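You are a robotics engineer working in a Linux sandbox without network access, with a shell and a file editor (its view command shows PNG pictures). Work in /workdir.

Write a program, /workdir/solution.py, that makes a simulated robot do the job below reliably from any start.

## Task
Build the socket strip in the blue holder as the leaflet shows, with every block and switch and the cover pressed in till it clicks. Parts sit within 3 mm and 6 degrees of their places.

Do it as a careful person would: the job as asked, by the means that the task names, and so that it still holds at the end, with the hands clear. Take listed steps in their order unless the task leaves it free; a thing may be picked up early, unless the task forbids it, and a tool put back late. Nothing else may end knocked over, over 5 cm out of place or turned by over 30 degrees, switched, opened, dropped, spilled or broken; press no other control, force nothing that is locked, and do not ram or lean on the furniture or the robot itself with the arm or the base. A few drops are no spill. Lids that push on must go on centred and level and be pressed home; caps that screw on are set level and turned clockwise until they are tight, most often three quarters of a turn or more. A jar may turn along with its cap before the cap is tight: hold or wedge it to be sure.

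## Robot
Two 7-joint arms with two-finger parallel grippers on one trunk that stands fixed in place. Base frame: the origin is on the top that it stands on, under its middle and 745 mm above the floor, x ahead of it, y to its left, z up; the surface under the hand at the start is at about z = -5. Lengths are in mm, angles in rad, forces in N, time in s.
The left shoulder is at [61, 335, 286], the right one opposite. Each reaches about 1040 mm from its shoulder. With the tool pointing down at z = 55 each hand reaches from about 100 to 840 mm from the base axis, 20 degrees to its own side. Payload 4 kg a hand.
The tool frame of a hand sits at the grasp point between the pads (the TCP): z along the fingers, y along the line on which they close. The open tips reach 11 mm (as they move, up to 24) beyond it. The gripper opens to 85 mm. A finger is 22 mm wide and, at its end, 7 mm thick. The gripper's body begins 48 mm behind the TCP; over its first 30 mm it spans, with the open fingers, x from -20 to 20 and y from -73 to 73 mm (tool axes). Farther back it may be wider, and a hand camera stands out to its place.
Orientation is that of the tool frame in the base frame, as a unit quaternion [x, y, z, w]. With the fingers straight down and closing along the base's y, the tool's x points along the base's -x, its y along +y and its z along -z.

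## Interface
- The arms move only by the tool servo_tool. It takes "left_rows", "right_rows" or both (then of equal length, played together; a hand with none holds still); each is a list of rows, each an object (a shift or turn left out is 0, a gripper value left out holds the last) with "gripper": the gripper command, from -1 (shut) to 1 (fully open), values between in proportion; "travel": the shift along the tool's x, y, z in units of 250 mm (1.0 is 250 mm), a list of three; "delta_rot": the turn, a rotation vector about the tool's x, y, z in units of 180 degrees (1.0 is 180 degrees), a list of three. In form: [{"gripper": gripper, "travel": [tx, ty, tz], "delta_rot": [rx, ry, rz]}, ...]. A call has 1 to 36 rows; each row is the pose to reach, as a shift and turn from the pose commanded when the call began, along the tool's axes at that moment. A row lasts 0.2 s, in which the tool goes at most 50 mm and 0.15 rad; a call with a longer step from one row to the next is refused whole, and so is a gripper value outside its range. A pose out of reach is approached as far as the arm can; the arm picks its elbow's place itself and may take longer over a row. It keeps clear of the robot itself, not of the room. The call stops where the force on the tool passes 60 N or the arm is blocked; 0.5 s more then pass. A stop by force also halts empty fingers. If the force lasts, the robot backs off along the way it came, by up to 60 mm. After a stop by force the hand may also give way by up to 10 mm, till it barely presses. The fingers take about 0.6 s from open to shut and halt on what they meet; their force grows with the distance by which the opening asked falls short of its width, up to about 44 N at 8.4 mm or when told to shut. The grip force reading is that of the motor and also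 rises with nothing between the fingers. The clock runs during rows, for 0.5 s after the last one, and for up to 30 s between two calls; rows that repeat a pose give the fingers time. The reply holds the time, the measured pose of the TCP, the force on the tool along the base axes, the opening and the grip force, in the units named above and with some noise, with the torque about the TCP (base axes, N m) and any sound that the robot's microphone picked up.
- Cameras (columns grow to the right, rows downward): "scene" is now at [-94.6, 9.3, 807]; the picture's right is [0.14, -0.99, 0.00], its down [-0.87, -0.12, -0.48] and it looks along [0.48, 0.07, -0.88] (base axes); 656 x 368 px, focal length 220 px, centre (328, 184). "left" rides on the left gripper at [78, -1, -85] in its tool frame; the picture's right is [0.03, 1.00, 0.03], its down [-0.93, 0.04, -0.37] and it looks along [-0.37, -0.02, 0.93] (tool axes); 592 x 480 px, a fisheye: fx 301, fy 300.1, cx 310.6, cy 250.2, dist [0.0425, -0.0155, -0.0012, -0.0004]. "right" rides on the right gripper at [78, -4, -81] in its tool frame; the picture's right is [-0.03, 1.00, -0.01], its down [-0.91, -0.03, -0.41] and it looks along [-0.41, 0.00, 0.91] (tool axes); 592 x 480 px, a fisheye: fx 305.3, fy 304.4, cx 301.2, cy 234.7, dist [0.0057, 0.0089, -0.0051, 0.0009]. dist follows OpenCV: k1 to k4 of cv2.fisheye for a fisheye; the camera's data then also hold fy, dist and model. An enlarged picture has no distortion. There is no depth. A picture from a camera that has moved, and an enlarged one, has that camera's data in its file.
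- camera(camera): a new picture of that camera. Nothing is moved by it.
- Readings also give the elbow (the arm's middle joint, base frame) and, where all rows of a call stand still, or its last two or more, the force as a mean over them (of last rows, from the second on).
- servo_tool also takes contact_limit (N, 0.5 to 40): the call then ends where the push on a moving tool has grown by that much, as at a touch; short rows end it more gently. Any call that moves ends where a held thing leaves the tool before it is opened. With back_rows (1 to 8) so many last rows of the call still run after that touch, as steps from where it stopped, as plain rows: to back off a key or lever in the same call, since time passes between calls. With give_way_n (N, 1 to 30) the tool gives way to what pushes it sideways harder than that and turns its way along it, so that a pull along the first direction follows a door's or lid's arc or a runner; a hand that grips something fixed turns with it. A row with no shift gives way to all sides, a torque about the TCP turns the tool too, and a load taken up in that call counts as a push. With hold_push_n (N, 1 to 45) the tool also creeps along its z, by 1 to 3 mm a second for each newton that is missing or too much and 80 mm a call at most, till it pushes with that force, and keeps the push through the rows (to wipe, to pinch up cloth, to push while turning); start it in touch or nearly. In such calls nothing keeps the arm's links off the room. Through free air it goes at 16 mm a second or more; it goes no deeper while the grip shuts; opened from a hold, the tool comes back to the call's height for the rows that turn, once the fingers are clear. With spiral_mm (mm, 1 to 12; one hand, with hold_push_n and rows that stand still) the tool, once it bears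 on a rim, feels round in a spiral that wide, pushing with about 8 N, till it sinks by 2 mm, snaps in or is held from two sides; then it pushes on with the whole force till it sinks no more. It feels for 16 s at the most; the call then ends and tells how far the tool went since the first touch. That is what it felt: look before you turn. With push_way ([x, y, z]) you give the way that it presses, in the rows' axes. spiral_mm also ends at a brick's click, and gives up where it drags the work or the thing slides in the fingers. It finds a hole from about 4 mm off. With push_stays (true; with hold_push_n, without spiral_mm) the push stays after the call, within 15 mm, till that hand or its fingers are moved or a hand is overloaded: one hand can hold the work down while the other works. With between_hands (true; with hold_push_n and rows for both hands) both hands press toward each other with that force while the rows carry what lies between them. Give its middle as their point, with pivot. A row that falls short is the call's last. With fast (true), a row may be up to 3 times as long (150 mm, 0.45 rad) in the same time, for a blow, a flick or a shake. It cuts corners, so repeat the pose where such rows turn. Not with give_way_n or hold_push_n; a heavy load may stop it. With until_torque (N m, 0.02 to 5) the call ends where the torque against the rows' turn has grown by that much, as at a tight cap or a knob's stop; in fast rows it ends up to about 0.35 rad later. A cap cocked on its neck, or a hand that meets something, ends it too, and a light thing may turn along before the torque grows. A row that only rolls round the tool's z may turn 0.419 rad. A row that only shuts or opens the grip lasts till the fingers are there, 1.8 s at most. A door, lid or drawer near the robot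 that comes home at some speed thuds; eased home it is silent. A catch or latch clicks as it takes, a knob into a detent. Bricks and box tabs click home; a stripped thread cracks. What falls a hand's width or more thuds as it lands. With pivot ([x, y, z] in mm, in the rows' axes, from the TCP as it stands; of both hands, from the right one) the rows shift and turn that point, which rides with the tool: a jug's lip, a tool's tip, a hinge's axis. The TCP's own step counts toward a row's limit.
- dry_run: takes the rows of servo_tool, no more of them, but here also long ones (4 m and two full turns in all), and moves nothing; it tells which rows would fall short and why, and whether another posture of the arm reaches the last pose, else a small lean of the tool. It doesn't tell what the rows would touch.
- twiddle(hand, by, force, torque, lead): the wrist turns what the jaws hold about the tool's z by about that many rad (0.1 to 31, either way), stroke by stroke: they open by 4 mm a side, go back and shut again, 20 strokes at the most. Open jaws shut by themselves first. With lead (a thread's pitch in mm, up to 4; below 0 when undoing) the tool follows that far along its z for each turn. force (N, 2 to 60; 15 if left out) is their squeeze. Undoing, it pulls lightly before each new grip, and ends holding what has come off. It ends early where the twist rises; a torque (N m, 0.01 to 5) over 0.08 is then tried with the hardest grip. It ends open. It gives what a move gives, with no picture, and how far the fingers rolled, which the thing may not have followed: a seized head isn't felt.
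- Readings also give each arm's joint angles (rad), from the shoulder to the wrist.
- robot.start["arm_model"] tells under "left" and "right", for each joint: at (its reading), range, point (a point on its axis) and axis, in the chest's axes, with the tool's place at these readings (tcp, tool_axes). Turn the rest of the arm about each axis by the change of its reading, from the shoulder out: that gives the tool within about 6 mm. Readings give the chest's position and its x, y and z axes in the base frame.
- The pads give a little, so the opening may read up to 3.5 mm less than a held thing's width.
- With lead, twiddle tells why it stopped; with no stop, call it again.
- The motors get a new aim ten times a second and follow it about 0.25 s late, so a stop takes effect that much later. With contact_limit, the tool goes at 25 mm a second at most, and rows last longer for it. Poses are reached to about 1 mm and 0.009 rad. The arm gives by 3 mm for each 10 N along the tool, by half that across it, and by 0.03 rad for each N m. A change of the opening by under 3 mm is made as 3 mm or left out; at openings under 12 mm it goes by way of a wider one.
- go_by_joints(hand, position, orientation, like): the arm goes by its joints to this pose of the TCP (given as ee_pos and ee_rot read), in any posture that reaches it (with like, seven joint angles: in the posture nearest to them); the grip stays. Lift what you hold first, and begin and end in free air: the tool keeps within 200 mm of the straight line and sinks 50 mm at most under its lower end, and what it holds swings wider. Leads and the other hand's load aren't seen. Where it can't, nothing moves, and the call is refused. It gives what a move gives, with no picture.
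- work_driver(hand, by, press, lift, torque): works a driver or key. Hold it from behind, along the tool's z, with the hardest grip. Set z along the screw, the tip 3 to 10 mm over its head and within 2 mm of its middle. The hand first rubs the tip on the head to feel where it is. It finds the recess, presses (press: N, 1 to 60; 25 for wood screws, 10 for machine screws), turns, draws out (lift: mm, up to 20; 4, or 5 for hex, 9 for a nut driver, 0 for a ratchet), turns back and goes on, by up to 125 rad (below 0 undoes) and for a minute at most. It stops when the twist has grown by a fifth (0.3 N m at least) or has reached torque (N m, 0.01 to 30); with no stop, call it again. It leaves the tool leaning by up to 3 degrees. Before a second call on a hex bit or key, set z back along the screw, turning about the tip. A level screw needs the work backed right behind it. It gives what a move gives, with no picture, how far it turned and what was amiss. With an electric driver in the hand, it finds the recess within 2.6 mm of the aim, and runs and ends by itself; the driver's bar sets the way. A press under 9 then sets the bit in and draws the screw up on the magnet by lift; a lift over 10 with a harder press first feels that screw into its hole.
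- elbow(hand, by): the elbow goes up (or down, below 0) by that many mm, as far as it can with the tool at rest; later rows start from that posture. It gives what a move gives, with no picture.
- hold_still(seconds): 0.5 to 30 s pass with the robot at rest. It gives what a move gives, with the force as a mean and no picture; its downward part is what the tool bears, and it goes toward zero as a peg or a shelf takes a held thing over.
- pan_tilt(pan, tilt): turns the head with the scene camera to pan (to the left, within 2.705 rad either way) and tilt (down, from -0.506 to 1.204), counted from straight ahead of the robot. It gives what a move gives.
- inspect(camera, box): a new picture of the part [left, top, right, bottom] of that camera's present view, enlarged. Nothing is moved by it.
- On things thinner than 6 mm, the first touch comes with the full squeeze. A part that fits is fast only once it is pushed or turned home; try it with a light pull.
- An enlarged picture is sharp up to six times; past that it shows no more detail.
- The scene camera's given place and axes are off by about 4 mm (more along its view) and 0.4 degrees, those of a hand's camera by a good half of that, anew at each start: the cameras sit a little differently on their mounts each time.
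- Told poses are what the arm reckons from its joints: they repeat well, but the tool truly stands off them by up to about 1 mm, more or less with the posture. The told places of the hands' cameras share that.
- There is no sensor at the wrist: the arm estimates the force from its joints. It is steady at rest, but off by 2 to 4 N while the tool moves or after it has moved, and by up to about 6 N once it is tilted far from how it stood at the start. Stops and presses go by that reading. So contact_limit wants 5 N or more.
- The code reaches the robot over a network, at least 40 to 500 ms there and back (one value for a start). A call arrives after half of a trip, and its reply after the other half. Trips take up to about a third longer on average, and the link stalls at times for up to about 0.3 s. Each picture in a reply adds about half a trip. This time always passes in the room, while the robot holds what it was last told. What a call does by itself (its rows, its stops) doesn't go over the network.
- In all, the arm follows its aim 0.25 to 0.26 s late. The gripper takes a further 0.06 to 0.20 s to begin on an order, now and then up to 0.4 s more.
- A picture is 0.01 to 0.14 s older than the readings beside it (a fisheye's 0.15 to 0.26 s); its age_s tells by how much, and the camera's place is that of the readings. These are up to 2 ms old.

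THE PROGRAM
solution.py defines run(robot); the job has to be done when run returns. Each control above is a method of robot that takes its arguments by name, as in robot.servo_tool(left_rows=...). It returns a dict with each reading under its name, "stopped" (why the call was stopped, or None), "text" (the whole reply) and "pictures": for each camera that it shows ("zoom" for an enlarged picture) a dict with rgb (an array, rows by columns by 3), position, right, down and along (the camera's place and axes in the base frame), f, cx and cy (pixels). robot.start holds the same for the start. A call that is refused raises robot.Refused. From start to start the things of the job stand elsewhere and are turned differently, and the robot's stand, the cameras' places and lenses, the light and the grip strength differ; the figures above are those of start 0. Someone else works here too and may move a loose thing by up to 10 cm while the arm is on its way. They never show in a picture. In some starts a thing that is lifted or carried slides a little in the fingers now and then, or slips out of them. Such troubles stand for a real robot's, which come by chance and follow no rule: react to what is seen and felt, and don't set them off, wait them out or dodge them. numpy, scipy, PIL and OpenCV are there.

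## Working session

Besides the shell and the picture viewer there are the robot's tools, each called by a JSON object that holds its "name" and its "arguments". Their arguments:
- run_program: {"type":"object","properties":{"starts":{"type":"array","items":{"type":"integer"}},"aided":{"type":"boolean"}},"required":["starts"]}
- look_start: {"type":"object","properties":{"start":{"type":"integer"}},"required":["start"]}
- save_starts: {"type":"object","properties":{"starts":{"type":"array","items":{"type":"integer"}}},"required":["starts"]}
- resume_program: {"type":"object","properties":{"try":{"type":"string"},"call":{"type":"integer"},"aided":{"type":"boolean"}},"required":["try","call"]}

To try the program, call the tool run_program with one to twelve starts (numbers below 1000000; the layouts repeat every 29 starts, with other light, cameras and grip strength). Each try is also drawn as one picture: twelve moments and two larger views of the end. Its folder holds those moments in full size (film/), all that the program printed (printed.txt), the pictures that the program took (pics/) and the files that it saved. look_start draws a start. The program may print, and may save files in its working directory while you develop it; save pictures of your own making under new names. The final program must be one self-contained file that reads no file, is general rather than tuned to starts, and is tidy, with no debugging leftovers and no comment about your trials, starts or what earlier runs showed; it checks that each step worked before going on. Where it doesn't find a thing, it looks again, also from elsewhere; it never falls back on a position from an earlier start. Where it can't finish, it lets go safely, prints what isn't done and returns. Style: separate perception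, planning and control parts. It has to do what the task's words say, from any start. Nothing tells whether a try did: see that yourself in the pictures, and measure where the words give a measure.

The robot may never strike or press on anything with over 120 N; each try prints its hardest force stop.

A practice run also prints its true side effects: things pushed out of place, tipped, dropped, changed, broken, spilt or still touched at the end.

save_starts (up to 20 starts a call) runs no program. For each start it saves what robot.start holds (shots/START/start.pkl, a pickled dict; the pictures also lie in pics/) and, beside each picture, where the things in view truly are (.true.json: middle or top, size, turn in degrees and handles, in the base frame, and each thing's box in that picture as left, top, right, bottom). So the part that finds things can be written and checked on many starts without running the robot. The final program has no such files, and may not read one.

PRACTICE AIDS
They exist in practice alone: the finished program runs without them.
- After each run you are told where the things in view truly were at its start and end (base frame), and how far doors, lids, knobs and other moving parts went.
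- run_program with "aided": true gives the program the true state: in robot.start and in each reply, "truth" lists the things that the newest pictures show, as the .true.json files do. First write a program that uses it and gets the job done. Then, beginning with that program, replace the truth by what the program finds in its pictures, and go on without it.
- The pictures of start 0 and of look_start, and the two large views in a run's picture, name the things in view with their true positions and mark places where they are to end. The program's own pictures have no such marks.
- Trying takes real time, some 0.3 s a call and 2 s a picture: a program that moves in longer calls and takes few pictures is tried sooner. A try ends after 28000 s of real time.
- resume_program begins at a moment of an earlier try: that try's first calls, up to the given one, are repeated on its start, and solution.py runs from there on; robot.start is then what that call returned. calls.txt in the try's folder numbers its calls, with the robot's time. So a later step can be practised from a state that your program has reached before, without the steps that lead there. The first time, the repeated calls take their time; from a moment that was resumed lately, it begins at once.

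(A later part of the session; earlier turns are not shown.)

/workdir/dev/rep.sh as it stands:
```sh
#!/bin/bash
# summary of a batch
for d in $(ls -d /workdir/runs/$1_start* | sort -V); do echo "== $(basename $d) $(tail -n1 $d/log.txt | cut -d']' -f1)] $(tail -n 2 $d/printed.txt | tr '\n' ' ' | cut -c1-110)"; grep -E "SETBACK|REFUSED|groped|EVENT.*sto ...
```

{"name": "run_program", "arguments": {"starts": [112,113,114,115,116,117,118,119,120,121,122,123]}}

```text
start 112: the program ran to its end; ended at 1973 s after 1087 calls; force stops 0; side effects: none; picture: runs/051_start112/film.png
truly, at the start (base frame, mm): brass contact rail middle [361.0, 367.0, 8.0], turned -93.0 degrees; brass contact rail middle [393.0, 366.0, 8.0], turned -93.0 degrees; mains connector middle [225.0, 613.0, 5.0], turned -33.0 degrees; fuse carrier middle [100.0, 15.0, 0.0], turned 9.0 degrees; overload breaker middle [93.0, -59.0, 3.0], turned -167.0 degrees; pilot lamp middle [229.0, -66.0, 0.0], turned -16.0 degrees; red rocker switch middle [327.0, -114.0, 1.0], turned -153.0 degrees; outlet block middle [146.0, 244.0, 10.0], turned 39.0 degrees; yellow rocker switch middle [358.0, 181.0, 1.0], turned 7.0 degrees; outlet block middle [312.0, 29.0, 10.0], turned -25.0 degrees; green rocker switch middle [329.0, 90.0, 1.0], turned 102.0 degrees; outlet block middle [421.0, 119.0, 10.0], turned 132.0 degrees; blue rocker switch middle [489.0, 50.0, 1.0], turned 175.0 degrees; outlet block middle [268.0, 89.0, 10.0], turned -81.0 degrees; charger block middle [502.0, 113.0, 4.0], turned -60.0 degrees; socket strip cover middle [465.0, 369.0, 10.0], turned -85.0 degrees
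truly, at the end (base frame, mm): brass contact rail middle [311.0, 370.0, 11.0], turned -93.0 degrees; brass contact rail middle [268.0, 372.0, 11.0], turned -93.0 degrees; mains connector middle [297.0, 527.0, 18.0], turned -92.0 degrees; pilot lamp middle [294.0, 469.0, 18.0], turned -92.0 degrees; red rocker switch middle [293.0, 452.0, 19.0], turned 88.0 degrees; outlet block middle [284.0, 246.0, 18.0], turned 88.0 degrees; yellow rocker switch middle [291.0, 393.0, 19.0], turned -92.0 degrees; outlet block middle [287.0, 305.0, 18.0], turned 87.0 degrees; green rocker switch middle [288.0, 334.0, 19.0], turned -92.0 degrees; outlet block middle [289.0, 364.0, 18.0], turned 87.0 degrees; blue rocker switch middle [285.0, 275.0, 19.0], turned 88.0 degrees; outlet block middle [292.0, 423.0, 18.0], turned -93.0 degrees; charger block middle [283.0, 214.0, 18.0], turned 87.0 degrees; socket strip cover middle [290.0, 371.0, 18.0], turned -93.0 degrees; red glazed pot middle [238.0, -511.0, 17.0], turned -112.0 degrees; green banded branch middle [294.0, -358.0, 32.0], turned 136.0 degrees
The socket strip is built.

start 113: the program ran to its end; ended at 1849 s after 1078 calls; force stops 0; side effects: none; picture: runs/051_start113/film.png
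truly, at the start (base frame, mm): brass contact rail middle [343.0, 265.0, 5.0], turned -92.0 degrees; brass contact rail middle [375.0, 263.0, 5.0], turned -92.0 degrees; mains connector middle [270.0, -23.0, 2.0], turned -170.0 degrees; fuse carrier middle [47.0, 178.0, -3.0], turned -81.0 degrees; overload breaker middle [137.0, -34.0, 0.0], turned 114.0 degrees; pilot lamp middle [427.0, 6.0, -3.0], turned -165.0 degrees; red rocker switch middle [377.0, 37.0, -1.0], turned 105.0 degrees; outlet block middle [380.0, 454.0, 8.0], turned 44.0 degrees; yellow rocker switch middle [276.0, -110.0, -1.0], turned -124.0 degrees; outlet block middle [187.0, -107.0, 8.0], turned 161.0 degrees; green rocker switch middle [363.0, -191.0, -1.0], turned -66.0 degrees; outlet block middle [131.0, 60.0, 8.0], turned 99.0 degrees; blue rocker switch middle [311.0, -155.0, -1.0], turned 109.0 degrees; outlet block middle [110.0, -146.0, 8.0], turned -171.0 degrees; charger block middle [459.0, -80.0, 1.0], turned -2.0 degrees; socket strip cover middle [470.0, 245.0, 7.0], turned -91.0 degrees
truly, at the end (base frame, mm): brass contact rail middle [293.0, 266.0, 9.0], turned -92.0 degrees; brass contact rail middle [251.0, 268.0, 9.0], turned -92.0 degrees; mains connector middle [279.0, 424.0, 16.0], turned 87.0 degrees; fuse carrier middle [278.0, 404.0, 16.0], turned -92.0 degrees; overload breaker middle [277.0, 385.0, 17.0], turned -92.0 degrees; pilot lamp middle [276.0, 366.0, 16.0], turned -92.0 degrees; red rocker switch middle [275.0, 349.0, 18.0], turned 88.0 degrees; outlet block middle [267.0, 142.0, 16.0], turned -92.0 degrees; yellow rocker switch middle [273.0, 290.0, 17.0], turned -92.0 degrees; outlet block middle [274.0, 319.0, 16.0], turned -92.0 degrees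; green rocker switch middle [271.0, 231.0, 18.0], turned -93.0 degrees; outlet block middle [269.0, 201.0, 16.0], turned 88.0 degrees; blue rocker switch middle [268.0, 171.0, 17.0], turned -92.0 degrees; outlet block middle [272.0, 260.0, 16.0], turned -93.0 degrees; charger block middle [265.0, 110.0, 16.0], turned 88.0 degrees; socket strip cover middle [272.0, 267.0, 15.0], turned -92.0 degrees
The socket strip is built.

start 114: the program ran to its end; ended at 1614 s after 1038 calls; force stops 0; side effects: none; picture: runs/051_start114/film.png
truly, at the start (base frame, mm): brass contact rail middle [347.0, 143.0, 12.0], turned -94.0 degrees; brass contact rail middle [382.0, 141.0, 12.0], turned -94.0 degrees; mains connector middle [336.0, -180.0, 9.0], turned -128.0 degrees; fuse carrier middle [300.0, -287.0, 4.0], turned 85.0 degrees; overload breaker middle [369.0, -38.0, 7.0], turned -101.0 degrees; pilot lamp middle [439.0, -61.0, 4.0], turned -124.0 degrees; red rocker switch middle [250.0, -326.0, 6.0], turned 66.0 degrees; outlet block middle [365.0, 386.0, 15.0], turned 64.0 degrees; yellow rocker switch middle [92.0, -24.0, 6.0], turned -12.0 degrees; outlet block middle [590.0, -273.0, 15.0], turned -143.0 degrees; green rocker switch middle [288.0, -128.0, 6.0], turned -8.0 degrees; outlet block middle [112.0, -167.0, 15.0], turned -63.0 degrees; blue rocker switch middle [209.0, -285.0, 6.0], turned -18.0 degrees; outlet block middle [389.0, -281.0, 15.0], turned 61.0 degrees; charger block middle [410.0, -125.0, 8.0], turned -142.0 degrees; socket strip cover middle [437.0, 169.0, 15.0], turned -94.0 degrees
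truly, at the end (base frame, mm): brass contact rail middle [301.0, 148.0, 17.0], turned -94.0 degrees; brass contact rail middle [255.0, 150.0, 17.0], turned -94.0 degrees; mains connector middle [290.0, 318.0, 24.0], turned 86.0 degrees; fuse carrier middle [288.0, 295.0, 24.0], turned -94.0 degrees; overload breaker middle [287.0, 275.0, 25.0], turned 86.0 degrees; pilot lamp middle [285.0, 255.0, 24.0], turned 175.0 degrees; red rocker switch middle [284.0, 237.0, 25.0], turned -94.0 degrees; outlet block middle [282.0, 205.0, 24.0], turned 86.0 degrees; yellow rocker switch middle [279.0, 173.0, 25.0], turned -94.0 degrees; outlet block middle [268.0, 14.0, 24.0], turned -94.0 degrees; green rocker switch middle [275.0, 109.0, 25.0], turned -94.0 degrees; outlet block middle [277.0, 141.0, 24.0], turned -94.0 degrees; blue rocker switch middle [270.0, 46.0, 25.0], turned -94.0 degrees; outlet block middle [272.0, 77.0, 24.0], turned 86.0 degrees; charger block middle [265.0, -21.0, 24.0], turned 86.0 degrees; socket strip cover middle [278.0, 149.0, 23.0], turned -94.0 degrees
The socket strip is built.

start 115: the program ran to its end; ended at 1887 s after 752 calls; force stops 0; side effects: none; picture: runs/051_start115/film.png
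truly, at the start (base frame, mm): brass contact rail middle [260.0, 435.0, 6.0], turned -84.0 degrees; brass contact rail middle [292.0, 439.0, 6.0], turned -84.0 degrees; mains connector middle [261.0, 624.0, 3.0], turned -78.0 degrees; fuse carrier middle [160.0, 209.0, -1.0], turned -42.0 degrees; overload breaker middle [255.0, 124.0, 2.0], turned 20.0 degrees; pilot lamp middle [210.0, 104.0, -1.0], turned -56.0 degrees; red rocker switch middle [48.0, 130.0, 0.0], turned 82.0 degrees; outlet block middle [204.0, 47.0, 9.0], turned -149.0 degrees; yellow rocker switch middle [445.0, 53.0, 0.0], turned -151.0 degrees; outlet block middle [403.0, 198.0, 9.0], turned 111.0 degrees; green rocker switch middle [381.0, 104.0, 0.0], turned 8.0 degrees; outlet block middle [431.0, -46.0, 9.0], turned -58.0 degrees; blue rocker switch middle [102.0, -2.0, 0.0], turned 53.0 degrees; outlet block middle [301.0, 183.0, 9.0], turned 6.0 degrees; charger block middle [226.0, 161.0, 3.0], turned -171.0 degrees; socket strip cover middle [359.0, 451.0, 9.0], turned -81.0 degrees
truly, at the end (base frame, mm): brass contact rail middle [169.0, 426.0, 10.0], turned -84.0 degrees; brass contact rail middle [297.0, 439.0, 6.0], turned -85.0 degrees; mains connector middle [261.0, 624.0, 3.0], turned -78.0 degrees; fuse carrier middle [160.0, 209.0, -1.0], turned -42.0 degrees; overload breaker middle [255.0, 124.0, 2.0], turned 20.0 degrees; pilot lamp middle [210.0, 104.0, -1.0], turned -56.0 degrees; red rocker switch middle [48.0, 130.0, 0.0], turned 82.0 degrees; outlet block middle [204.0, 47.0, 9.0], turned -149.0 degrees; yellow rocker switch middle [445.0, 53.0, 0.0], turned -151.0 degrees; outlet block middle [403.0, 198.0, 9.0], turned 111.0 degrees; green rocker switch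 middle [381.0, 104.0, 0.0], turned 8.0 degrees; outlet block middle [431.0, -46.0, 9.0], turned -58.0 degrees; blue rocker switch middle [102.0, -2.0, 0.0], turned 53.0 degrees; outlet block middle [301.0, 183.0, 9.0], turned 6.0 degrees; charger block middle [226.0, 161.0, 3.0], turned -171.0 degrees; socket strip cover middle [359.0, 451.0, 9.0], turned -81.0 degrees
Stopped: no way to bring the rail to its seat.
Not done: rail, mains, fuse, breaker, lamp, outlet, outlet, outlet, outlet, charger, red switch, yellow switch, green switch, blue switch, cover.

start 116: the program ran to its end; ended at 2078 s after 1058 calls; force stops 0; side effects: none; picture: runs/051_start116/film.png
truly, at the start (base frame, mm): brass contact rail middle [342.0, 380.0, 8.0], turned -92.0 degrees; brass contact rail middle [374.0, 379.0, 8.0], turned -92.0 degrees; mains connector middle [399.0, 567.0, 5.0], turned -165.0 degrees; fuse carrier middle [393.0, 150.0, 0.0], turned -99.0 degrees; overload breaker middle [470.0, 101.0, 3.0], turned -153.0 degrees; pilot lamp middle [485.0, -109.0, 0.0], turned -103.0 degrees; red rocker switch middle [334.0, 207.0, 2.0], turned -47.0 degrees; outlet block middle [68.0, 111.0, 11.0], turned -10.0 degrees; yellow rocker switch middle [379.0, -64.0, 2.0], turned -51.0 degrees; outlet block middle [148.0, -165.0, 11.0], turned -98.0 degrees; green rocker switch middle [400.0, -137.0, 2.0], turned 53.0 degrees; outlet block middle [133.0, 141.0, 11.0], turned -52.0 degrees; blue rocker switch middle [465.0, 8.0, 2.0], turned 140.0 degrees; outlet block middle [225.0, -19.0, 11.0], turned -11.0 degrees; charger block middle [222.0, 77.0, 4.0], turned 39.0 degrees; socket strip cover middle [460.0, 321.0, 10.0], turned -88.0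 degrees
truly, at the end (base frame, mm): brass contact rail middle [250.0, 383.0, 12.0], turned 88.0 degrees; brass contact rail middle [292.0, 382.0, 12.0], turned -92.0 degrees; mains connector middle [278.0, 538.0, 18.0], turned -92.0 degrees; fuse carrier middle [277.0, 517.0, 18.0], turned -93.0 degrees; overload breaker middle [276.0, 499.0, 20.0], turned -92.0 degrees; pilot lamp middle [275.0, 480.0, 18.0], turned 88.0 degrees; red rocker switch middle [275.0, 463.0, 19.0], turned 87.0 degrees; outlet block middle [266.0, 259.0, 18.0], turned -92.0 degrees; yellow rocker switch middle [272.0, 405.0, 20.0], turned -92.0 degrees; outlet block middle [269.0, 318.0, 18.0], turned -93.0 degrees; green rocker switch middle [270.0, 347.0, 20.0], turned -92.0 degrees; outlet block middle [271.0, 376.0, 18.0], turned 88.0 degrees; blue rocker switch middle [268.0, 288.0, 19.0], turned 88.0 degrees; outlet block middle [273.0, 434.0, 18.0], turned 88.0 degrees; charger block middle [265.0, 228.0, 18.0], turned 88.0 degrees; socket strip cover middle [271.0, 383.0, 18.0], turned -92.0 degrees
The socket strip is built.

start 117: the program ran to its end; ended at 2588 s after 1473 calls; force stops 0; side effects: none; picture: runs/051_start117/film.png
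truly, at the start (base frame, mm): brass contact rail middle [243.0, 428.0, 8.0], turned -84.0 degrees; brass contact rail middle [278.0, 432.0, 8.0], turned -84.0 degrees; mains connector middle [237.0, -13.0, 5.0], turned -63.0 degrees; fuse carrier middle [171.0, -132.0, 0.0], turned 11.0 degrees; overload breaker middle [391.0, -10.0, 3.0], turned -178.0 degrees; pilot lamp middle [200.0, 73.0, 0.0], turned 57.0 degrees; red rocker switch middle [75.0, 69.0, 1.0], turned 137.0 degrees; outlet block middle [294.0, 199.0, 11.0], turned -149.0 degrees; yellow rocker switch middle [445.0, -68.0, 1.0], turned 169.0 degrees; outlet block middle [356.0, 61.0, 11.0], turned 96.0 degrees; green rocker switch middle [274.0, 244.0, 1.0], turned -159.0 degrees; outlet block middle [550.0, -79.0, 11.0], turned 176.0 degrees; blue rocker switch middle [181.0, 161.0, 1.0], turned -27.0 degrees; outlet block middle [290.0, 74.0, 11.0], turned -91.0 degrees; charger block middle [292.0, 657.0, 4.0], turned 26.0 degrees; socket strip cover middle [354.0, 411.0, 10.0], turned -80.0 degrees
truly, at the end (base frame, mm): brass contact rail middle [151.0, 418.0, 12.0], turned -84.0 degrees; brass contact rail middle [197.0, 422.0, 12.0], turned -84.0 degrees; mains connector middle [157.0, 589.0, 19.0], turned -84.0 degrees; fuse carrier middle [159.0, 567.0, 19.0], turned -83.0 degrees; overload breaker middle [161.0, 547.0, 21.0], turned 96.0 degrees; pilot lamp middle [163.0, 527.0, 19.0], turned 96.0 degrees; outlet block middle [175.0, 413.0, 19.0], turned -84.0 degrees; yellow rocker switch middle [171.0, 445.0, 20.0], turned 96.0 degrees; outlet block middle [181.0, 349.0, 19.0], turned 97.0 degrees; green rocker switch middle [451.0, -40.0, 12.0], turned -82.0 degrees; outlet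 block middle [168.0, 476.0, 19.0], turned 96.0 degrees; blue rocker switch middle [181.0, 161.0, 1.0], turned -27.0 degrees; outlet block middle [188.0, 286.0, 19.0], turned 96.0 degrees; charger block middle [292.0, 657.0, 4.0], turned 26.0 degrees; socket strip cover middle [354.0, 411.0, 10.0], turned -80.0 degrees; red glazed pot middle [273.0, -473.0, 16.0], turned -38.0 degrees
Stopped: the right arm fell short: out of reach.
Not done: charger, green switch, blue switch, cover.

start 118: the program ran to its end; ended at 1835 s after 1162 calls; force stops 0; side effects: none; picture: runs/051_start118/film.png
truly, at the start (base frame, mm): brass contact rail middle [335.0, 375.0, 5.0], turned -95.0 degrees; brass contact rail middle [369.0, 372.0, 5.0], turned -95.0 degrees; mains connector middle [259.0, 12.0, 2.0], turned 93.0 degrees; fuse carrier middle [201.0, 99.0, -3.0], turned 175.0 degrees; overload breaker middle [431.0, -59.0, 0.0], turned -179.0 degrees; pilot lamp middle [143.0, -86.0, -3.0], turned -152.0 degrees; red rocker switch middle [325.0, -101.0, -1.0], turned -99.0 degrees; outlet block middle [502.0, 401.0, 8.0], turned -8.0 degrees; yellow rocker switch middle [376.0, 110.0, -1.0], turned 105.0 degrees; outlet block middle [19.0, 145.0, 8.0], turned -100.0 degrees; green rocker switch middle [312.0, 83.0, -1.0], turned 38.0 degrees; outlet block middle [459.0, -216.0, 8.0], turned 100.0 degrees; blue rocker switch middle [462.0, 14.0, -1.0], turned 50.0 degrees; outlet block middle [427.0, 147.0, 8.0], turned -51.0 degrees; charger block middle [531.0, -95.0, 1.0], turned 138.0 degrees; socket strip cover middle [426.0, 387.0, 8.0], turned -92.0 degrees
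truly, at the end (base frame, mm): brass contact rail middle [243.0, 383.0, 9.0], turned -95.0 degrees; brass contact rail middle [288.0, 379.0, 9.0], turned -95.0 degrees; mains connector middle [279.0, 549.0, 17.0], turned 85.0 degrees; fuse carrier middle [277.0, 527.0, 17.0], turned 86.0 degrees; overload breaker middle [275.0, 507.0, 19.0], turned -95.0 degrees; pilot lamp middle [274.0, 487.0, 17.0], turned -5.0 degrees; red rocker switch middle [272.0, 468.0, 18.0], turned 85.0 degrees; outlet block middle [264.0, 373.0, 17.0], turned 85.0 degrees; yellow rocker switch middle [267.0, 405.0, 19.0], turned -94.0 degrees; outlet block middle [254.0, 245.0, 17.0], turned -95.0 degrees; green rocker switch middle [262.0, 341.0, 18.0], turned -95.0 degrees; outlet block middle [259.0, 309.0, 17.0], turned 86.0 degrees; blue rocker switch middle [257.0, 277.0, 18.0], turned 86.0 degrees; outlet block middle [269.0, 436.0, 17.0], turned -94.0 degrees; charger block middle [251.0, 211.0, 17.0], turned 85.0 degrees; socket strip cover middle [265.0, 380.0, 16.0], turned -95.0 degrees
The socket strip is built.

start 119: the program ran to its end; ended at 2027 s after 1182 calls; force stops 0; side effects: none; picture: runs/051_start119/film.png
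truly, at the start (base frame, mm): brass contact rail middle [344.0, 375.0, 14.0], turned -90.0 degrees; brass contact rail middle [379.0, 375.0, 14.0], turned -90.0 degrees; mains connector middle [314.0, 63.0, 11.0], turned -177.0 degrees; fuse carrier middle [125.0, 259.0, 6.0], turned 95.0 degrees; overload breaker middle [329.0, -5.0, 9.0], turned -92.0 degrees; pilot lamp middle [189.0, 211.0, 6.0], turned -130.0 degrees; red rocker switch middle [415.0, 179.0, 7.0], turned 42.0 degrees; outlet block middle [349.0, 592.0, 17.0], turned -36.0 degrees; yellow rocker switch middle [465.0, 34.0, 7.0], turned 62.0 degrees; outlet block middle [107.0, 77.0, 17.0], turned -179.0 degrees; green rocker switch middle [410.0, 122.0, 7.0], turned -162.0 degrees; outlet block middle [473.0, -236.0, 17.0], turned -148.0 degrees; blue rocker switch middle [197.0, 109.0, 7.0], turned -113.0 degrees; outlet block middle [247.0, -1.0, 17.0], turned -82.0 degrees; charger block middle [331.0, 140.0, 10.0], turned -144.0 degrees; socket strip cover middle [466.0, 411.0, 16.0], turned -96.0 degrees
truly, at the end (base frame, mm): brass contact rail middle [297.0, 376.0, 18.0], turned -90.0 degrees; brass contact rail middle [252.0, 375.0, 18.0], turned 90.0 degrees; mains connector middle [275.0, 544.0, 25.0], turned 89.0 degrees; fuse carrier middle [275.0, 522.0, 26.0], turned -91.0 degrees; overload breaker middle [275.0, 502.0, 28.0], turned 90.0 degrees; pilot lamp middle [275.0, 482.0, 25.0], turned -180.0 degrees; red rocker switch middle [275.0, 464.0, 27.0], turned 90.0 degrees; outlet block middle [274.0, 240.0, 26.0], turned -90.0 degrees; yellow rocker switch middle [274.0, 400.0, 27.0], turned -90.0 degrees; outlet block middle [275.0, 368.0, 25.0], turned -90.0 degrees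; green rocker switch middle [274.0, 336.0, 27.0], turned 89.0 degrees; outlet block middle [274.0, 304.0, 25.0], turned -90.0 degrees; blue rocker switch middle [274.0, 272.0, 27.0], turned 90.0 degrees; outlet block middle [275.0, 431.0, 25.0], turned -91.0 degrees; charger block middle [274.0, 205.0, 25.0], turned -90.0 degrees; socket strip cover middle [275.0, 375.0, 25.0], turned -90.0 degrees
The socket strip is built.

start 120: the program ran to its end; ended at 1608 s after 1005 calls; force stops 0; side effects: none; picture: runs/051_start120/film.png
truly, at the start (base frame, mm): brass contact rail middle [316.0, 274.0, 9.0], turned -86.0 degrees; brass contact rail middle [350.0, 276.0, 9.0], turned -86.0 degrees; mains connector middle [299.0, -8.0, 6.0], turned -29.0 degrees; fuse carrier middle [143.0, -50.0, 1.0], turned -112.0 degrees; overload breaker middle [154.0, 20.0, 4.0], turned -7.0 degrees; pilot lamp middle [110.0, 60.0, 1.0], turned -129.0 degrees; red rocker switch middle [255.0, -26.0, 2.0], turned -59.0 degrees; outlet block middle [156.0, 470.0, 12.0], turned 123.0 degrees; yellow rocker switch middle [249.0, -234.0, 2.0], turned 159.0 degrees; outlet block middle [405.0, 10.0, 12.0], turned -140.0 degrees; green rocker switch middle [324.0, 61.0, 2.0], turned 108.0 degrees; outlet block middle [164.0, -164.0, 12.0], turned 2.0 degrees; blue rocker switch middle [279.0, -186.0, 2.0], turned 69.0 degrees; outlet block middle [405.0, -190.0, 12.0], turned 66.0 degrees; charger block middle [348.0, -44.0, 5.0], turned 2.0 degrees; socket strip cover middle [414.0, 247.0, 11.0], turned -88.0 degrees
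truly, at the end (base frame, mm): brass contact rail middle [268.0, 271.0, 13.0], turned -86.0 degrees; brass contact rail middle [223.0, 267.0, 13.0], turned -86.0 degrees; mains connector middle [235.0, 434.0, 20.0], turned 94.0 degrees; fuse carrier middle [236.0, 413.0, 20.0], turned 94.0 degrees; overload breaker middle [238.0, 393.0, 21.0], turned 94.0 degrees; pilot lamp middle [239.0, 373.0, 20.0], turned 4.0 degrees; red rocker switch middle [240.0, 355.0, 21.0], turned -86.0 degrees; outlet block middle [255.0, 137.0, 20.0], turned 94.0 degrees; yellow rocker switch middle [244.0, 292.0, 21.0], turned 93.0 degrees; outlet block middle [246.0, 261.0, 20.0], turned -86.0 degrees; green rocker switch middle [248.0, 230.0, 21.0], turned 94.0 degrees; outlet block middle [242.0, 324.0, 20.0], turned -86.0 degrees; blue rocker switch middle [253.0, 168.0, 21.0], turned 94.0 degrees; outlet block middle [250.0, 199.0, 20.0], turned 94.0 degrees; charger block middle [257.0, 103.0, 20.0], turned 94.0 degrees; socket strip cover middle [246.0, 269.0, 19.0], turned -86.0 degrees
The socket strip is built.

start 121: the program ran to its end; ended at 1700 s after 1002 calls; force stops 0; side effects: none; picture: runs/051_start121/film.png
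truly, at the start (base frame, mm): brass contact rail middle [333.0, 110.0, 5.0], turned -92.0 degrees; brass contact rail middle [367.0, 109.0, 5.0], turned -92.0 degrees; mains connector middle [245.0, -212.0, 2.0], turned 100.0 degrees; fuse carrier middle [478.0, -402.0, -3.0], turned -38.0 degrees; overload breaker middle [133.0, -195.0, 0.0], turned 131.0 degrees; pilot lamp middle [485.0, -340.0, -3.0], turned 179.0 degrees; red rocker switch middle [130.0, -80.0, -2.0], turned -91.0 degrees; outlet block middle [364.0, 316.0, 8.0], turned 2.0 degrees; yellow rocker switch middle [374.0, -302.0, -2.0], turned 16.0 degrees; outlet block middle [339.0, -259.0, 8.0], turned -130.0 degrees; green rocker switch middle [203.0, -137.0, -2.0], turned 18.0 degrees; outlet block middle [345.0, -185.0, 8.0], turned 11.0 degrees; blue rocker switch middle [450.0, -193.0, -2.0], turned -157.0 degrees; outlet block middle [457.0, -243.0, 8.0], turned 179.0 degrees; charger block middle [269.0, -302.0, 1.0], turned 85.0 degrees; socket strip cover middle [444.0, 84.0, 8.0], turned -89.0 degrees
truly, at the end (base frame, mm): brass contact rail middle [286.0, 112.0, 9.0], turned -92.0 degrees; brass contact rail middle [240.0, 114.0, 9.0], turned -92.0 degrees; mains connector middle [268.0, 282.0, 17.0], turned 88.0 degrees; fuse carrier middle [268.0, 260.0, 17.0], turned 88.0 degrees; overload breaker middle [267.0, 240.0, 18.0], turned -93.0 degrees; pilot lamp middle [267.0, 220.0, 16.0], turned 88.0 degrees; red rocker switch middle [266.0, 201.0, 18.0], turned 88.0 degrees; outlet block middle [263.0, 105.0, 16.0], turned -91.0 degrees; yellow rocker switch middle [264.0, 137.0, 18.0], turned -92.0 degrees; outlet block middle [265.0, 169.0, 16.0], turned -92.0 degrees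; green rocker switch middle [262.0, 73.0, 18.0], turned -92.0 degrees; outlet block middle [261.0, 42.0, 16.0], turned 88.0 degrees; blue rocker switch middle [260.0, 10.0, 18.0], turned 87.0 degrees; outlet block middle [258.0, -22.0, 16.0], turned 88.0 degrees; charger block middle [257.0, -57.0, 16.0], turned -92.0 degrees; socket strip cover middle [263.0, 113.0, 16.0], turned -92.0 degrees
The socket strip is built.

start 122: the program ran to its end; ended at 1990 s after 951 calls; force stops 0; side effects: none; picture: runs/051_start122/film.png
truly, at the start (base frame, mm): brass contact rail middle [250.0, 303.0, 6.0], turned -85.0 degrees; brass contact rail middle [284.0, 306.0, 6.0], turned -85.0 degrees; mains connector middle [360.0, -111.0, 3.0], turned -114.0 degrees; fuse carrier middle [381.0, -2.0, -2.0], turned 96.0 degrees; overload breaker middle [311.0, 134.0, 1.0], turned 90.0 degrees; pilot lamp middle [193.0, 26.0, -2.0], turned -141.0 degrees; red rocker switch middle [330.0, 79.0, -1.0], turned -54.0 degrees; outlet block middle [59.0, 116.0, 9.0], turned -34.0 degrees; yellow rocker switch middle [240.0, -52.0, -1.0], turned -64.0 degrees; outlet block middle [134.0, -205.0, 9.0], turned 23.0 degrees; green rocker switch middle [387.0, 70.0, -1.0], turned 173.0 degrees; outlet block middle [272.0, 29.0, 9.0], turned 84.0 degrees; blue rocker switch middle [116.0, 135.0, -1.0], turned -25.0 degrees; outlet block middle [183.0, -76.0, 9.0], turned 178.0 degrees; charger block middle [262.0, 494.0, 2.0], turned -150.0 degrees; socket strip cover middle [381.0, 329.0, 9.0], turned 89.0 degrees
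truly, at the end (base frame, mm): brass contact rail middle [202.0, 299.0, 10.0], turned -85.0 degrees; brass contact rail middle [157.0, 295.0, 10.0], turned -85.0 degrees; mains connector middle [165.0, 462.0, 17.0], turned 95.0 degrees; fuse carrier middle [167.0, 440.0, 17.0], turned -85.0 degrees; overload breaker middle [169.0, 420.0, 19.0], turned 96.0 degrees; pilot lamp middle [362.0, -21.0, 9.0], turned -88.0 degrees; red rocker switch middle [330.0, 79.0, -1.0], turned -54.0 degrees; outlet block middle [59.0, 116.0, 9.0], turned -34.0 degrees; yellow rocker switch middle [240.0, -52.0, -1.0], turned -64.0 degrees; outlet block middle [134.0, -205.0, 9.0], turned 23.0 degrees; green rocker switch middle [387.0, 70.0, -1.0], turned 173.0 degrees; outlet block middle [272.0, 29.0, 9.0], turned 84.0 degrees; blue rocker switch middle [116.0, 135.0, -1.0], turned -25.0 degrees; outlet block middle [183.0, -76.0, 9.0], turned 178.0 degrees; charger block middle [262.0, 494.0, 2.0], turned -150.0 degrees; socket strip cover middle [381.0, 329.0, 9.0], turned 89.0 degrees
Stopped: the right arm fell short: out of reach.
Not done: lamp, outlet, outlet, outlet, outlet, charger, red switch, yellow switch, green switch, blue switch, cover.

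start 123: the program ran to its end; ended at 1968 s after 1187 calls; force stops 0; side effects: none; picture: runs/051_start123/film.png
truly, at the start (base frame, mm): brass contact rail middle [318.0, 167.0, 11.0], turned -93.0 degrees; brass contact rail middle [350.0, 166.0, 11.0], turned -93.0 degrees; mains connector middle [442.0, -109.0, 8.0], turned -178.0 degrees; fuse carrier middle [473.0, 9.0, 4.0], turned 73.0 degrees; overload breaker middle [167.0, -31.0, 6.0], turned 22.0 degrees; pilot lamp middle [494.0, 133.0, 4.0], turned -92.0 degrees; red rocker switch middle [229.0, -252.0, 5.0], turned -122.0 degrees; outlet block middle [378.0, 372.0, 14.0], turned -108.0 degrees; yellow rocker switch middle [265.0, -79.0, 5.0], turned -18.0 degrees; outlet block middle [357.0, -174.0, 14.0], turned 105.0 degrees; green rocker switch middle [315.0, -66.0, 5.0], turned -56.0 degrees; outlet block middle [48.0, -152.0, 14.0], turned -109.0 degrees; blue rocker switch middle [147.0, -114.0, 5.0], turned 129.0 degrees; outlet block middle [349.0, -249.0, 14.0], turned -69.0 degrees; charger block middle [58.0, -244.0, 7.0], turned -69.0 degrees; socket strip cover middle [402.0, 152.0, 14.0], turned -91.0 degrees
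truly, at the end (base frame, mm): brass contact rail middle [227.0, 171.0, 15.0], turned -93.0 degrees; brass contact rail middle [268.0, 170.0, 15.0], turned -93.0 degrees; mains connector middle [255.0, 325.0, 21.0], turned -93.0 degrees; fuse carrier middle [254.0, 305.0, 21.0], turned 87.0 degrees; overload breaker middle [253.0, 286.0, 23.0], turned -92.0 degrees; pilot lamp middle [252.0, 268.0, 22.0], turned -92.0 degrees; red rocker switch middle [251.0, 251.0, 23.0], turned -93.0 degrees; outlet block middle [247.0, 164.0, 21.0], turned -93.0 degrees; yellow rocker switch middle [249.0, 193.0, 23.0], turned -93.0 degrees; outlet block middle [244.0, 105.0, 21.0], turned 87.0 degrees; green rocker switch middle [246.0, 135.0, 23.0], turned -93.0 degrees; outlet block middle [241.0, 47.0, 21.0], turned -93.0 degrees; blue rocker switch middle [243.0, 76.0, 23.0], turned 87.0 degrees; outlet block middle [250.0, 222.0, 22.0], turned 87.0 degrees; charger block middle [240.0, 16.0, 21.0], turned -93.0 degrees; socket strip cover middle [247.0, 171.0, 21.0], turned -93.0 degrees
The socket strip is built.
```

```bash
cd /workdir && dev/rep.sh 051 16 150
```

```text
== 051_start112 [1969 1852 c1084] The socket strip is built. 
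[544 602 c296] EVENT stopped in row 2 (left hand): it sank and bears again, or is held from two sides
[544 602 c296] groped [-0.12 -0.67  0.2 ] True
[630 653 c318] SETBACK the fingers missed the breaker
[830 812 c380] REFUSED go_by_joints it found no way there; nothing moved
[830 812 c380] REFUSED go_by_joints it found no way there; nothing moved
[1033 996 c493] EVENT stopped in row 2 (right hand): it sank and bears again, or is held from two sides
[1033 996 c493] groped [ 0.41 -2.54 -5.72] True
[1968 1851 c1083] EVENT stopped in row 3 (left hand): the held thing left the tool
== 051_start113 [1843 1734 c1075] The socket strip is built. 
[202 304 c88] EVENT stopped in row 2 (left hand): it sank and bears again, or is held from two sides
[202 304 c88] groped [-0.78  5.96  1.21] False
[495 572 c274] EVENT stopped in row 2 (right hand): it sank and bears again, or is held from two sides
[495 572 c274] groped [ 0.07  0.88 -1.25] True
[750 787 c422] groped [-2.83  0.06  3.14] False
[792 822 c449] EVENT go_by_joints stopped (left hand): the held thing left the tool
[794 823 c451] SETBACK the left arm fell short: stopped (left hand): the held thing left the tool
[1178 1142 c676] REFUSED go_by_joints it found no way there; nothing moved
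[1178 1142 c676] REFUSED go_by_joints it found no way there; nothing moved
[1493 1431 c861] EVENT stopped in row 5 (left hand): the held thing left the tool
[1495 1432 c863] SETBACK the left arm fell short: stopped in row 5 (left hand): the held thing left the tool
== 051_start114 [1608 1629 c1037] The socket strip is built. 
[509 594 c315] EVENT stopped in row 2 (left hand): it sank and bears again, or is held from two sides
[509 594 c315] groped [ 0.23 -0.61 -0.29] True
[758 814 c475] EVENT stopped in row 2 (left hand): it sank and bears again, or is held from two sides
[758 814 c475] groped [-2.73  0.77  0.15] True
== 051_start115 [1857 1692 c751] Stopped: no way to bring the rail to its seat. Not done: rail, mains, fuse, breaker, lamp, outlet, outlet, out
[185 297 c73] EVENT stopped in row 5 (left hand): the held thing left the tool
[187 298 c75] SETBACK the left arm fell short: stopped in row 5 (left hand): the held thing left the tool
[294 404 c120] SETBACK no way to bring the rail to its seat
[417 504 c165] SETBACK no way to bring the rail to its seat
[659 690 c284] EVENT stopped in row 4 (left hand): the held thing left the tool
[662 692 c287] SETBACK the left arm fell short: stopped in row 4 (left hand): the held thing left the tool
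[771 797 c332] SETBACK no way to bring the rail to its seat
[960 953 c420] EVENT stopped in row 2 (left hand): it sank and bears again, or is held from two sides
[960 953 c420] groped [-1.97 -4.39  9.07] False
[981 977 c432] EVENT stopped in row 8 (left hand): the force on the tool changed by as much as was asked
[982 979 c433] SETBACK the rail does not go in
[1086 1067 c479] SETBACK no way to bring the rail to its seat
[1209 1163 c524] SETBACK no way to bring the rail to its seat
[1330 1260 c569] SETBACK no way to bring the rail to its seat
[1463 1366 c614] SETBACK no way to bring the rail to its seat
[1585 1477 c659] SETBACK no way to bring the rail to its seat
== 051_start116 [2071 1871 c1056] The socket strip is built. 
[229 331 c90] EVENT stopped in row 2 (left hand): it sank and bears again, or is held from two sides
[229 331 c90] groped [ 0.33 -1.81 -0.31] False
[554 617 c275] EVENT stopped in row 2 (left hand): it sank and bears again, or is held from two sides
[554 617 c275] groped [ 0.51 -1.77  0.24] True
[582 636 c290] REFUSED go_by_joints it found no way there; nothing moved
[813 824 c404] EVENT stopped in row 2 (left hand): it sank and bears again, or is held from two sides
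[813 824 c404] groped [-0.19  0.76 -0.24] True
[1038 1023 c533] EVENT stopped in row 5 (left hand): the held thing left the tool
[1041 1025 c536] SETBACK the left arm fell short: stopped in row 5 (left hand): the held thing left the tool
[1904 1737 c978] EVENT stopped in row 4 (left hand): the held thing left the tool
[1908 1739 c981] SETBACK the left arm fell short: stopped in row 4 (left hand): the held thing left the tool
== 051_start117 [2579 2190 c1442] Stopped: the right arm fell short: out of reach. Not done: charger, green switch, blue switch, cover. 
[203 335 c96] EVENT stopped in row 2 (left hand): it sank and bears again, or is held from two sides
[203 335 c96] groped [ 0.2  -2.42 -0.67] False
[500 607 c293] EVENT stopped in row 2 (left hand): it sank and bears again, or is held from two sides
[500 607 c293] groped [-1.97 -2.4   2.97] False
[543 644 c323] SETBACK the fingers missed the breaker
[879 904 c524] EVENT stopped in row 2 (left hand): it sank and bears again, or is held from two sides
[879 904 c524] groped [-0.12  1.32  0.43] False
[1492 1467 c920] REFUSED go_by_joints it found no way there; nothing moved
[1495 1470 c921] REFUSED go_by_joints it found no way there; nothing moved
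[1497 1471 c922] REFUSED go_by_joints it found no way there; nothing moved
[1512 1484 c931] SETBACK the right arm fell short: out of reach
[1603 1545 c971] REFUSED go_by_joints it found no way there; nothing moved
[1606 1548 c972] EVENT go_by_joints stopped (right hand): the held thing left the tool
[1608 1549 c974] SETBACK the right arm fell short: stopped (right hand): the held thing left the tool
[1744 1646 c1042] REFUSED go_by_joints it found no way there; nothing moved
[1748 1649 c1043] REFUSED go_by_joints it found no way there; nothing moved
== 051_start118 [1828 1750 c1160] The socket strip is built. 
[502 588 c307] EVENT stopped in row 2 (left hand): it sank and bears again, or is held from two sides
[502 588 c307] groped [ 0.63 -4.37  0.56] True
[732 792 c452] EVENT stopped in row 2 (left hand): it sank and bears again, or is held from two sides
[732 792 c452] groped [-0.09  0.27 -0.83] True
[1225 1228 c790] REFUSED go_by_joints it found no way there; nothing moved
[1378 1362 c899] EVENT go_by_joints stopped (left hand): the held thing left the tool
[1380 1363 c901] SETBACK the left arm fell short: stopped (left hand): the held thing left the tool
== 051_start119 [2020 1853 c1181] The socket strip is built. 
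[211 324 c91] EVENT stopped in row 2 (left hand): it sank and bears again, or is held from two sides
[211 324 c91] groped [-1.06 -4.18 -2.87] False
[540 611 c285] EVENT stopped in row 2 (left hand): it sank and bears again, or is held from two sides
[540 611 c285] groped [-0.55 -1.11  0.89] True
[584 639 c305] EVENT go_by_joints stopped (left hand): the held thing left the tool
[587 641 c308] SETBACK the left arm fell short: stopped (left hand): the held thing left the tool
[916 895 c486] EVENT stopped in row 2 (left hand): it sank and bears again, or is held from two sides
[916 895 c486] groped [ 0.68 -0.15 -0.56] False
[1085 1057 c598] SETBACK the fingers missed the outlet
[1363 1277 c755] EVENT go_by_joints stopped (left hand): the held thing left the tool
[1366 1279 c758] SETBACK the left arm fell short: stopped (left hand): the held thing left the tool
== 051_start120 [1602 1585 c1001] The socket strip is built. 
[487 558 c283] REFUSED go_by_joints it found no way there; nothing moved
[493 564 c285] REFUSED go_by_joints it found no way there; nothing moved
[518 594 c298] EVENT stopped in row 2 (left hand): it sank and bears again, or is held from two sides
[518 594 c298] groped [ 0.55 -0.68  2.37] True
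[721 767 c415] EVENT stopped in row 2 (right hand): it sank and bears again, or is held from two sides
[721 767 c415] groped [-0.42 -1.53  0.02] True
[1357 1339 c828] REFUSED go_by_joints it found no way there; nothing moved
[1601 1584 c1000] EVENT stopped in row 3 (left hand): the held thing left the tool
== 051_start121 [1693 1698 c1000] The socket strip is built. 
[494 568 c276] groped [-1.74 -2.94  1.88] False
[549 612 c306] REFUSED go_by_joints it found no way there; nothing moved
[743 786 c404] EVENT stopped in row 2 (right hand): it sank and bears again, or is held from two sides
[743 786 c404] groped [ 0.19  0.21 -0.53] True
== 051_start122 [1983 1657 c919] Stopped: the right arm fell short: out of reach. Not done: lamp, outlet, outlet, outlet, outlet, charger, red 
[519 590 c274] EVENT stopped in row 2 (right hand): it sank and bears again, or is held from two sides
[519 590 c274] groped [-1.62  0.34  3.66] False
[799 804 c423] REFUSED go_by_joints it found no way there; nothing moved
[802 807 c424] REFUSED go_by_joints it found no way there; nothing moved
[804 809 c425] REFUSED go_by_joints it found no way there; nothing moved
[817 820 c431] SETBACK the right arm fell short: out of reach
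[932 896 c477] REFUSED go_by_joints it found no way there; nothing moved
[935 899 c478] REFUSED go_by_joints it found no way there; nothing moved
[937 901 c479] REFUSED go_by_joints it found no way there; nothing moved
[957 918 c487] SETBACK the right arm fell short: out of reach
[1064 989 c533] REFUSED go_by_joints it found no way there; nothing moved
[1068 992 c534] REFUSED go_by_joints it found no way there; nothing moved
[1070 994 c535] REFUSED go_by_joints it found no way there; nothing moved
[1091 1012 c545] SETBACK the right arm fell short: out of reach
[1188 1075 c587] REFUSED go_by_joints it found no way there; nothing moved
[1191 1078 c588] REFUSED go_by_joints it found no way there; nothing moved
== 051_start123 [1962 1829 c1184] The socket strip is built. 
[508 593 c304] EVENT stopped in row 2 (right hand): it sank and bears again, or is held from two sides
[508 593 c304] groped [-0.28 -0.53 -0.02] True
[641 697 c391] SETBACK the fingers missed the lamp
[808 816 c468] REFUSED go_by_joints it found no way there; nothing moved
[833 846 c479] EVENT stopped in row 2 (left hand): it sank and bears again, or is held from two sides
[833 846 c479] groped [-0.22 -0.91 -1.18] True
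[1241 1223 c754] EVENT go_by_joints stopped (left hand): the held thing left the tool
[1244 1225 c757] SETBACK the left arm fell short: stopped (left hand): the held thing left the tool
[1403 1339 c830] REFUSED go_by_joints it found no way there; nothing moved
```

```bash
cd /workdir && grep -n -E "route|refusal|SETBACK" runs/051_start122/log.txt | sed -n '7,32p' | cut -c1-260; echo; grep -n -E "route|refusal|SETBACK" runs/051_start117/log.txt | grep -A14 -m1 "green" | cut -c1-260
```

```text
132:[564 626 c296] route breaker 162.52 55 [('l', 20, 18, 0, 311, 134), ('l', 20, 18, 0, 326, -110), ('l', 40, 18, 0, 326, -110), ('l', 50, 18, 0, 416, -128), ('r', 20, 18, 0, 416, -128), ('r', 20, 18, 0, 170, 421)]
140:[593 648 c313] route breaker 124.27 37 [('l', 40, 18, 0, 326, -110), ('l', 50, 18, 0, 470, -218), ('r', 20, 18, 0, 470, -218), ('r', 20, 18, 0, 170, 421)]
148:[632 678 c337] route breaker 76.62 2 [('r', 20, 18, 0, 470, -218), ('r', 20, 18, 0, 170, 421)]
173:[725 754 c387] route lamp 134.51 8 [('r', 40, 12, 0, 193, 28), ('r', 50, 12, 0, 362, -20), ('r', 20, 12, 1, 362, -20), ('r', 20, 12, 1, 173, 402)]
181:[777 791 c410] route lamp 64.48 2 [('r', 20, 12, 1, 362, -20), ('r', 20, 12, 1, 173, 402)]
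187:[799 804 c423] refusal right [ 0.56  0.47 -0.01  2.08  0.65  0.53 -1.67] [ 1.37  0.94  0.    1.06  0.14  0.81 -0.37] [363.9 -32.7 109.9] [173.66 388.75 109.93]
189:[802 807 c424] refusal right [ 0.98  0.7  -0.03  1.57  0.42  0.67 -1.04] [ 1.37  0.94  0.    1.06  0.14  0.81 -0.37] [333.7 189.8 110.3] [173.66 388.75 109.93]
191:[804 809 c425] refusal right [ 1.19  0.82 -0.04  1.33  0.3   0.73 -0.72] [ 1.37  0.94  0.    1.06  0.14  0.81 -0.37] [268.  295.6 109.5] [173.66 388.75 109.93]
192:[817 820 c431] SETBACK the right arm fell short: out of reach
197:[895 873 c460] route lamp 81.79 2 [('r', 20, 12, 1, 363, -20), ('r', 20, 12, 1, 173, 402)]
203:[932 896 c477] refusal right [ 1.21  0.77  0.01  1.37 -0.05  0.99  1.11] [1.37 0.94 0.   1.06 0.14 0.81 2.78] [267.2 190.6 111.3] [173.66 388.75 109.93]
205:[935 899 c478] refusal right [ 1.29  0.85 -0.01  1.22  0.06  0.9   1.93] [1.37 0.94 0.   1.06 0.14 0.81 2.78] [227.6 293.5 106. ] [173.66 388.75 109.93]
207:[937 901 c479] refusal right [ 1.35  0.89 -0.04  1.15  0.14  0.84  2.32] [1.37 0.94 0.   1.06 0.14 0.81 2.78] [202.2 341.9 107. ] [173.66 388.75 109.93]
208:[957 918 c487] SETBACK the right arm fell short: out of reach
213:[1029 968 c516] route lamp 97.3 2 [('r', 27, 12, 0, 362, -20), ('r', 27, 12, 0, 173, 402)]
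219:[1064 989 c533] refusal right [ 1.18  0.74  0.01  1.41 -0.02  0.94  1.07] [1.35 0.88 0.   1.26 0.26 0.56 2.64] [267.1 189.3 111.5] [174.05 384.47 108.76]
221:[1068 992 c534] refusal right [ 1.27  0.81 -0.01  1.34  0.15  0.75  1.83] [1.35 0.88 0.   1.26 0.26 0.56 2.64] [222.8 292.  103.9] [174.05 384.47 108.76]
223:[1070 994 c535] refusal right [ 1.33  0.84 -0.03  1.3   0.23  0.66  2.22] [1.35 0.88 0.   1.26 0.26 0.56 2.64] [199.8 339.9 104.7] [174.05 384.47 108.76]
224:[1091 1012 c545] SETBACK the right arm fell short: out of reach
229:[1161 1059 c574] route lamp 117.18 2 [('r', 20, 12, 1, 363, -20), ('r', 20, 12, 1, 173, 402)]
235:[1188 1075 c587] refusal right [ 0.56  0.46 -0.02  2.09  0.68  0.52 -1.67] [ 1.37  0.94  0.    1.06  0.14  0.81 -0.37] [361.7 -32.8 109.7] [173.66 388.75 109.93]
237:[1191 1078 c588] refusal right [ 0.98  0.7  -0.04  1.58  0.44  0.66 -1.04] [ 1.37  0.94  0.    1.06  0.14  0.81 -0.37] [332.5 190.1 110.1] [173.66 388.75 109.93]
239:[1193 1080 c589] refusal right [ 1.18  0.82 -0.03  1.33  0.3   0.73 -0.72] [ 1.37  0.94  0.    1.06  0.14  0.81 -0.37] [268.1 296.  108.8] [173.66 388.75 109.93]
240:[1205 1091 c595] SETBACK the right arm fell short: out of reach
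245:[1284 1143 c624] route lamp 121.81 2 [('r', 20, 12, 1, 362, -20), ('r', 20, 12, 1, 173, 402)]
251:[1316 1164 c638] refusal right [ 1.21  0.76  0.    1.38 -0.04  0.99  1.11] [1.37 0.94 0.   1.06 0.14 0.81 2.78] [266.9 190.7 110.7] [173.66 388.75 109.93]

405:[1432 1425 c883] route green switch 145.22 7 [('r', 27, 25, 0, 277, 246), ('r', 63, 25, 0, 326, 52), ('r', 10, 25, 5, 326, 52), ('r', 10, 25, 5, 176, 381)]
413:[1479 1458 c910] route green switch 50.81 2 [('r', 10, 25, 5, 326, 52), ('r', 10, 25, 5, 176, 381)]
419:[1492 1467 c920] refusal right [ 0.83  0.6   0.02  1.73  0.22  0.84 -1.78] [ 1.39  1.04  0.    0.8   0.05  1.14 -0.31] [328.5  50.1 113.1] [176.86 377.36 112.22]
421:[1495 1470 c921] refusal right [ 1.1   0.82  0.01  1.26  0.14  0.99 -1.05] [ 1.39  1.04  0.    0.8   0.05  1.14 -0.31] [295.  227.7 112.8] [176.86 377.36 112.22]
423:[1497 1471 c922] refusal right [ 1.24  0.93  0.01  1.03  0.09  1.06 -0.68] [ 1.39  1.04  0.    0.8   0.05  1.14 -0.31] [246.4 308.7 112.8] [176.86 377.36 112.22]
424:[1512 1484 c931] SETBACK the right arm fell short: out of reach
429:[1580 1531 c960] route green switch 106.34 2 [('r', 10, 25, 5, 325, 53), ('r', 10, 25, 5, 176, 381)]
435:[1603 1545 c971] refusal right [ 0.84  0.6  -0.    1.74  0.24  0.83 -1.8 ] [ 1.39  1.04  0.    0.8   0.05  1.14 -0.31] [328.4  49.7 112.7] [176.86 377.36 112.22]
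437:[1608 1549 c974] SETBACK the right arm fell short: stopped (right hand): the held thing left the tool; the commanded pose is now the measured one
446:[1684 1602 c1007] route green switch 194.93 42 [('l', 40, 25, 0, 319, 186), ('l', 50, 25, 0, 254, -20), ('r', 10, 25, 5, 254, -20), ('r', 10, 25, 5, 176, 381)]
454:[1718 1630 c1028] route green switch 148.23 2 [('r', 10, 25, 5, 254, -20), ('r', 10, 25, 5, 176, 381)]
460:[1744 1646 c1042] refusal right [ 0.86  0.5   0.04  1.94  0.15  0.83 -2.46] [ 1.39  1.04  0.    0.8   0.05  1.14 -0.31] [258.9 -20.4 112.2] [176.86 377.36 112.22]
462:[1748 1649 c1043] refusal right [ 1.1   0.77  0.06  1.37  0.07  0.99 -1.37] [ 1.39  1.04  0.    0.8   0.05  1.14 -0.31] [271.1 193.5 112. ] [176.86 377.36 112.22]
464:[1750 1652 c1044] refusal right [ 1.26  0.91 -0.02  1.08  0.1   1.07 -0.86] [ 1.39  1.04  0.    0.8   0.05  1.14 -0.31] [237.5 292.6 111. ] [176.86 377.36 112.22]
465:[1764 1664 c1051] SETBACK the right arm fell short: out of reach
```

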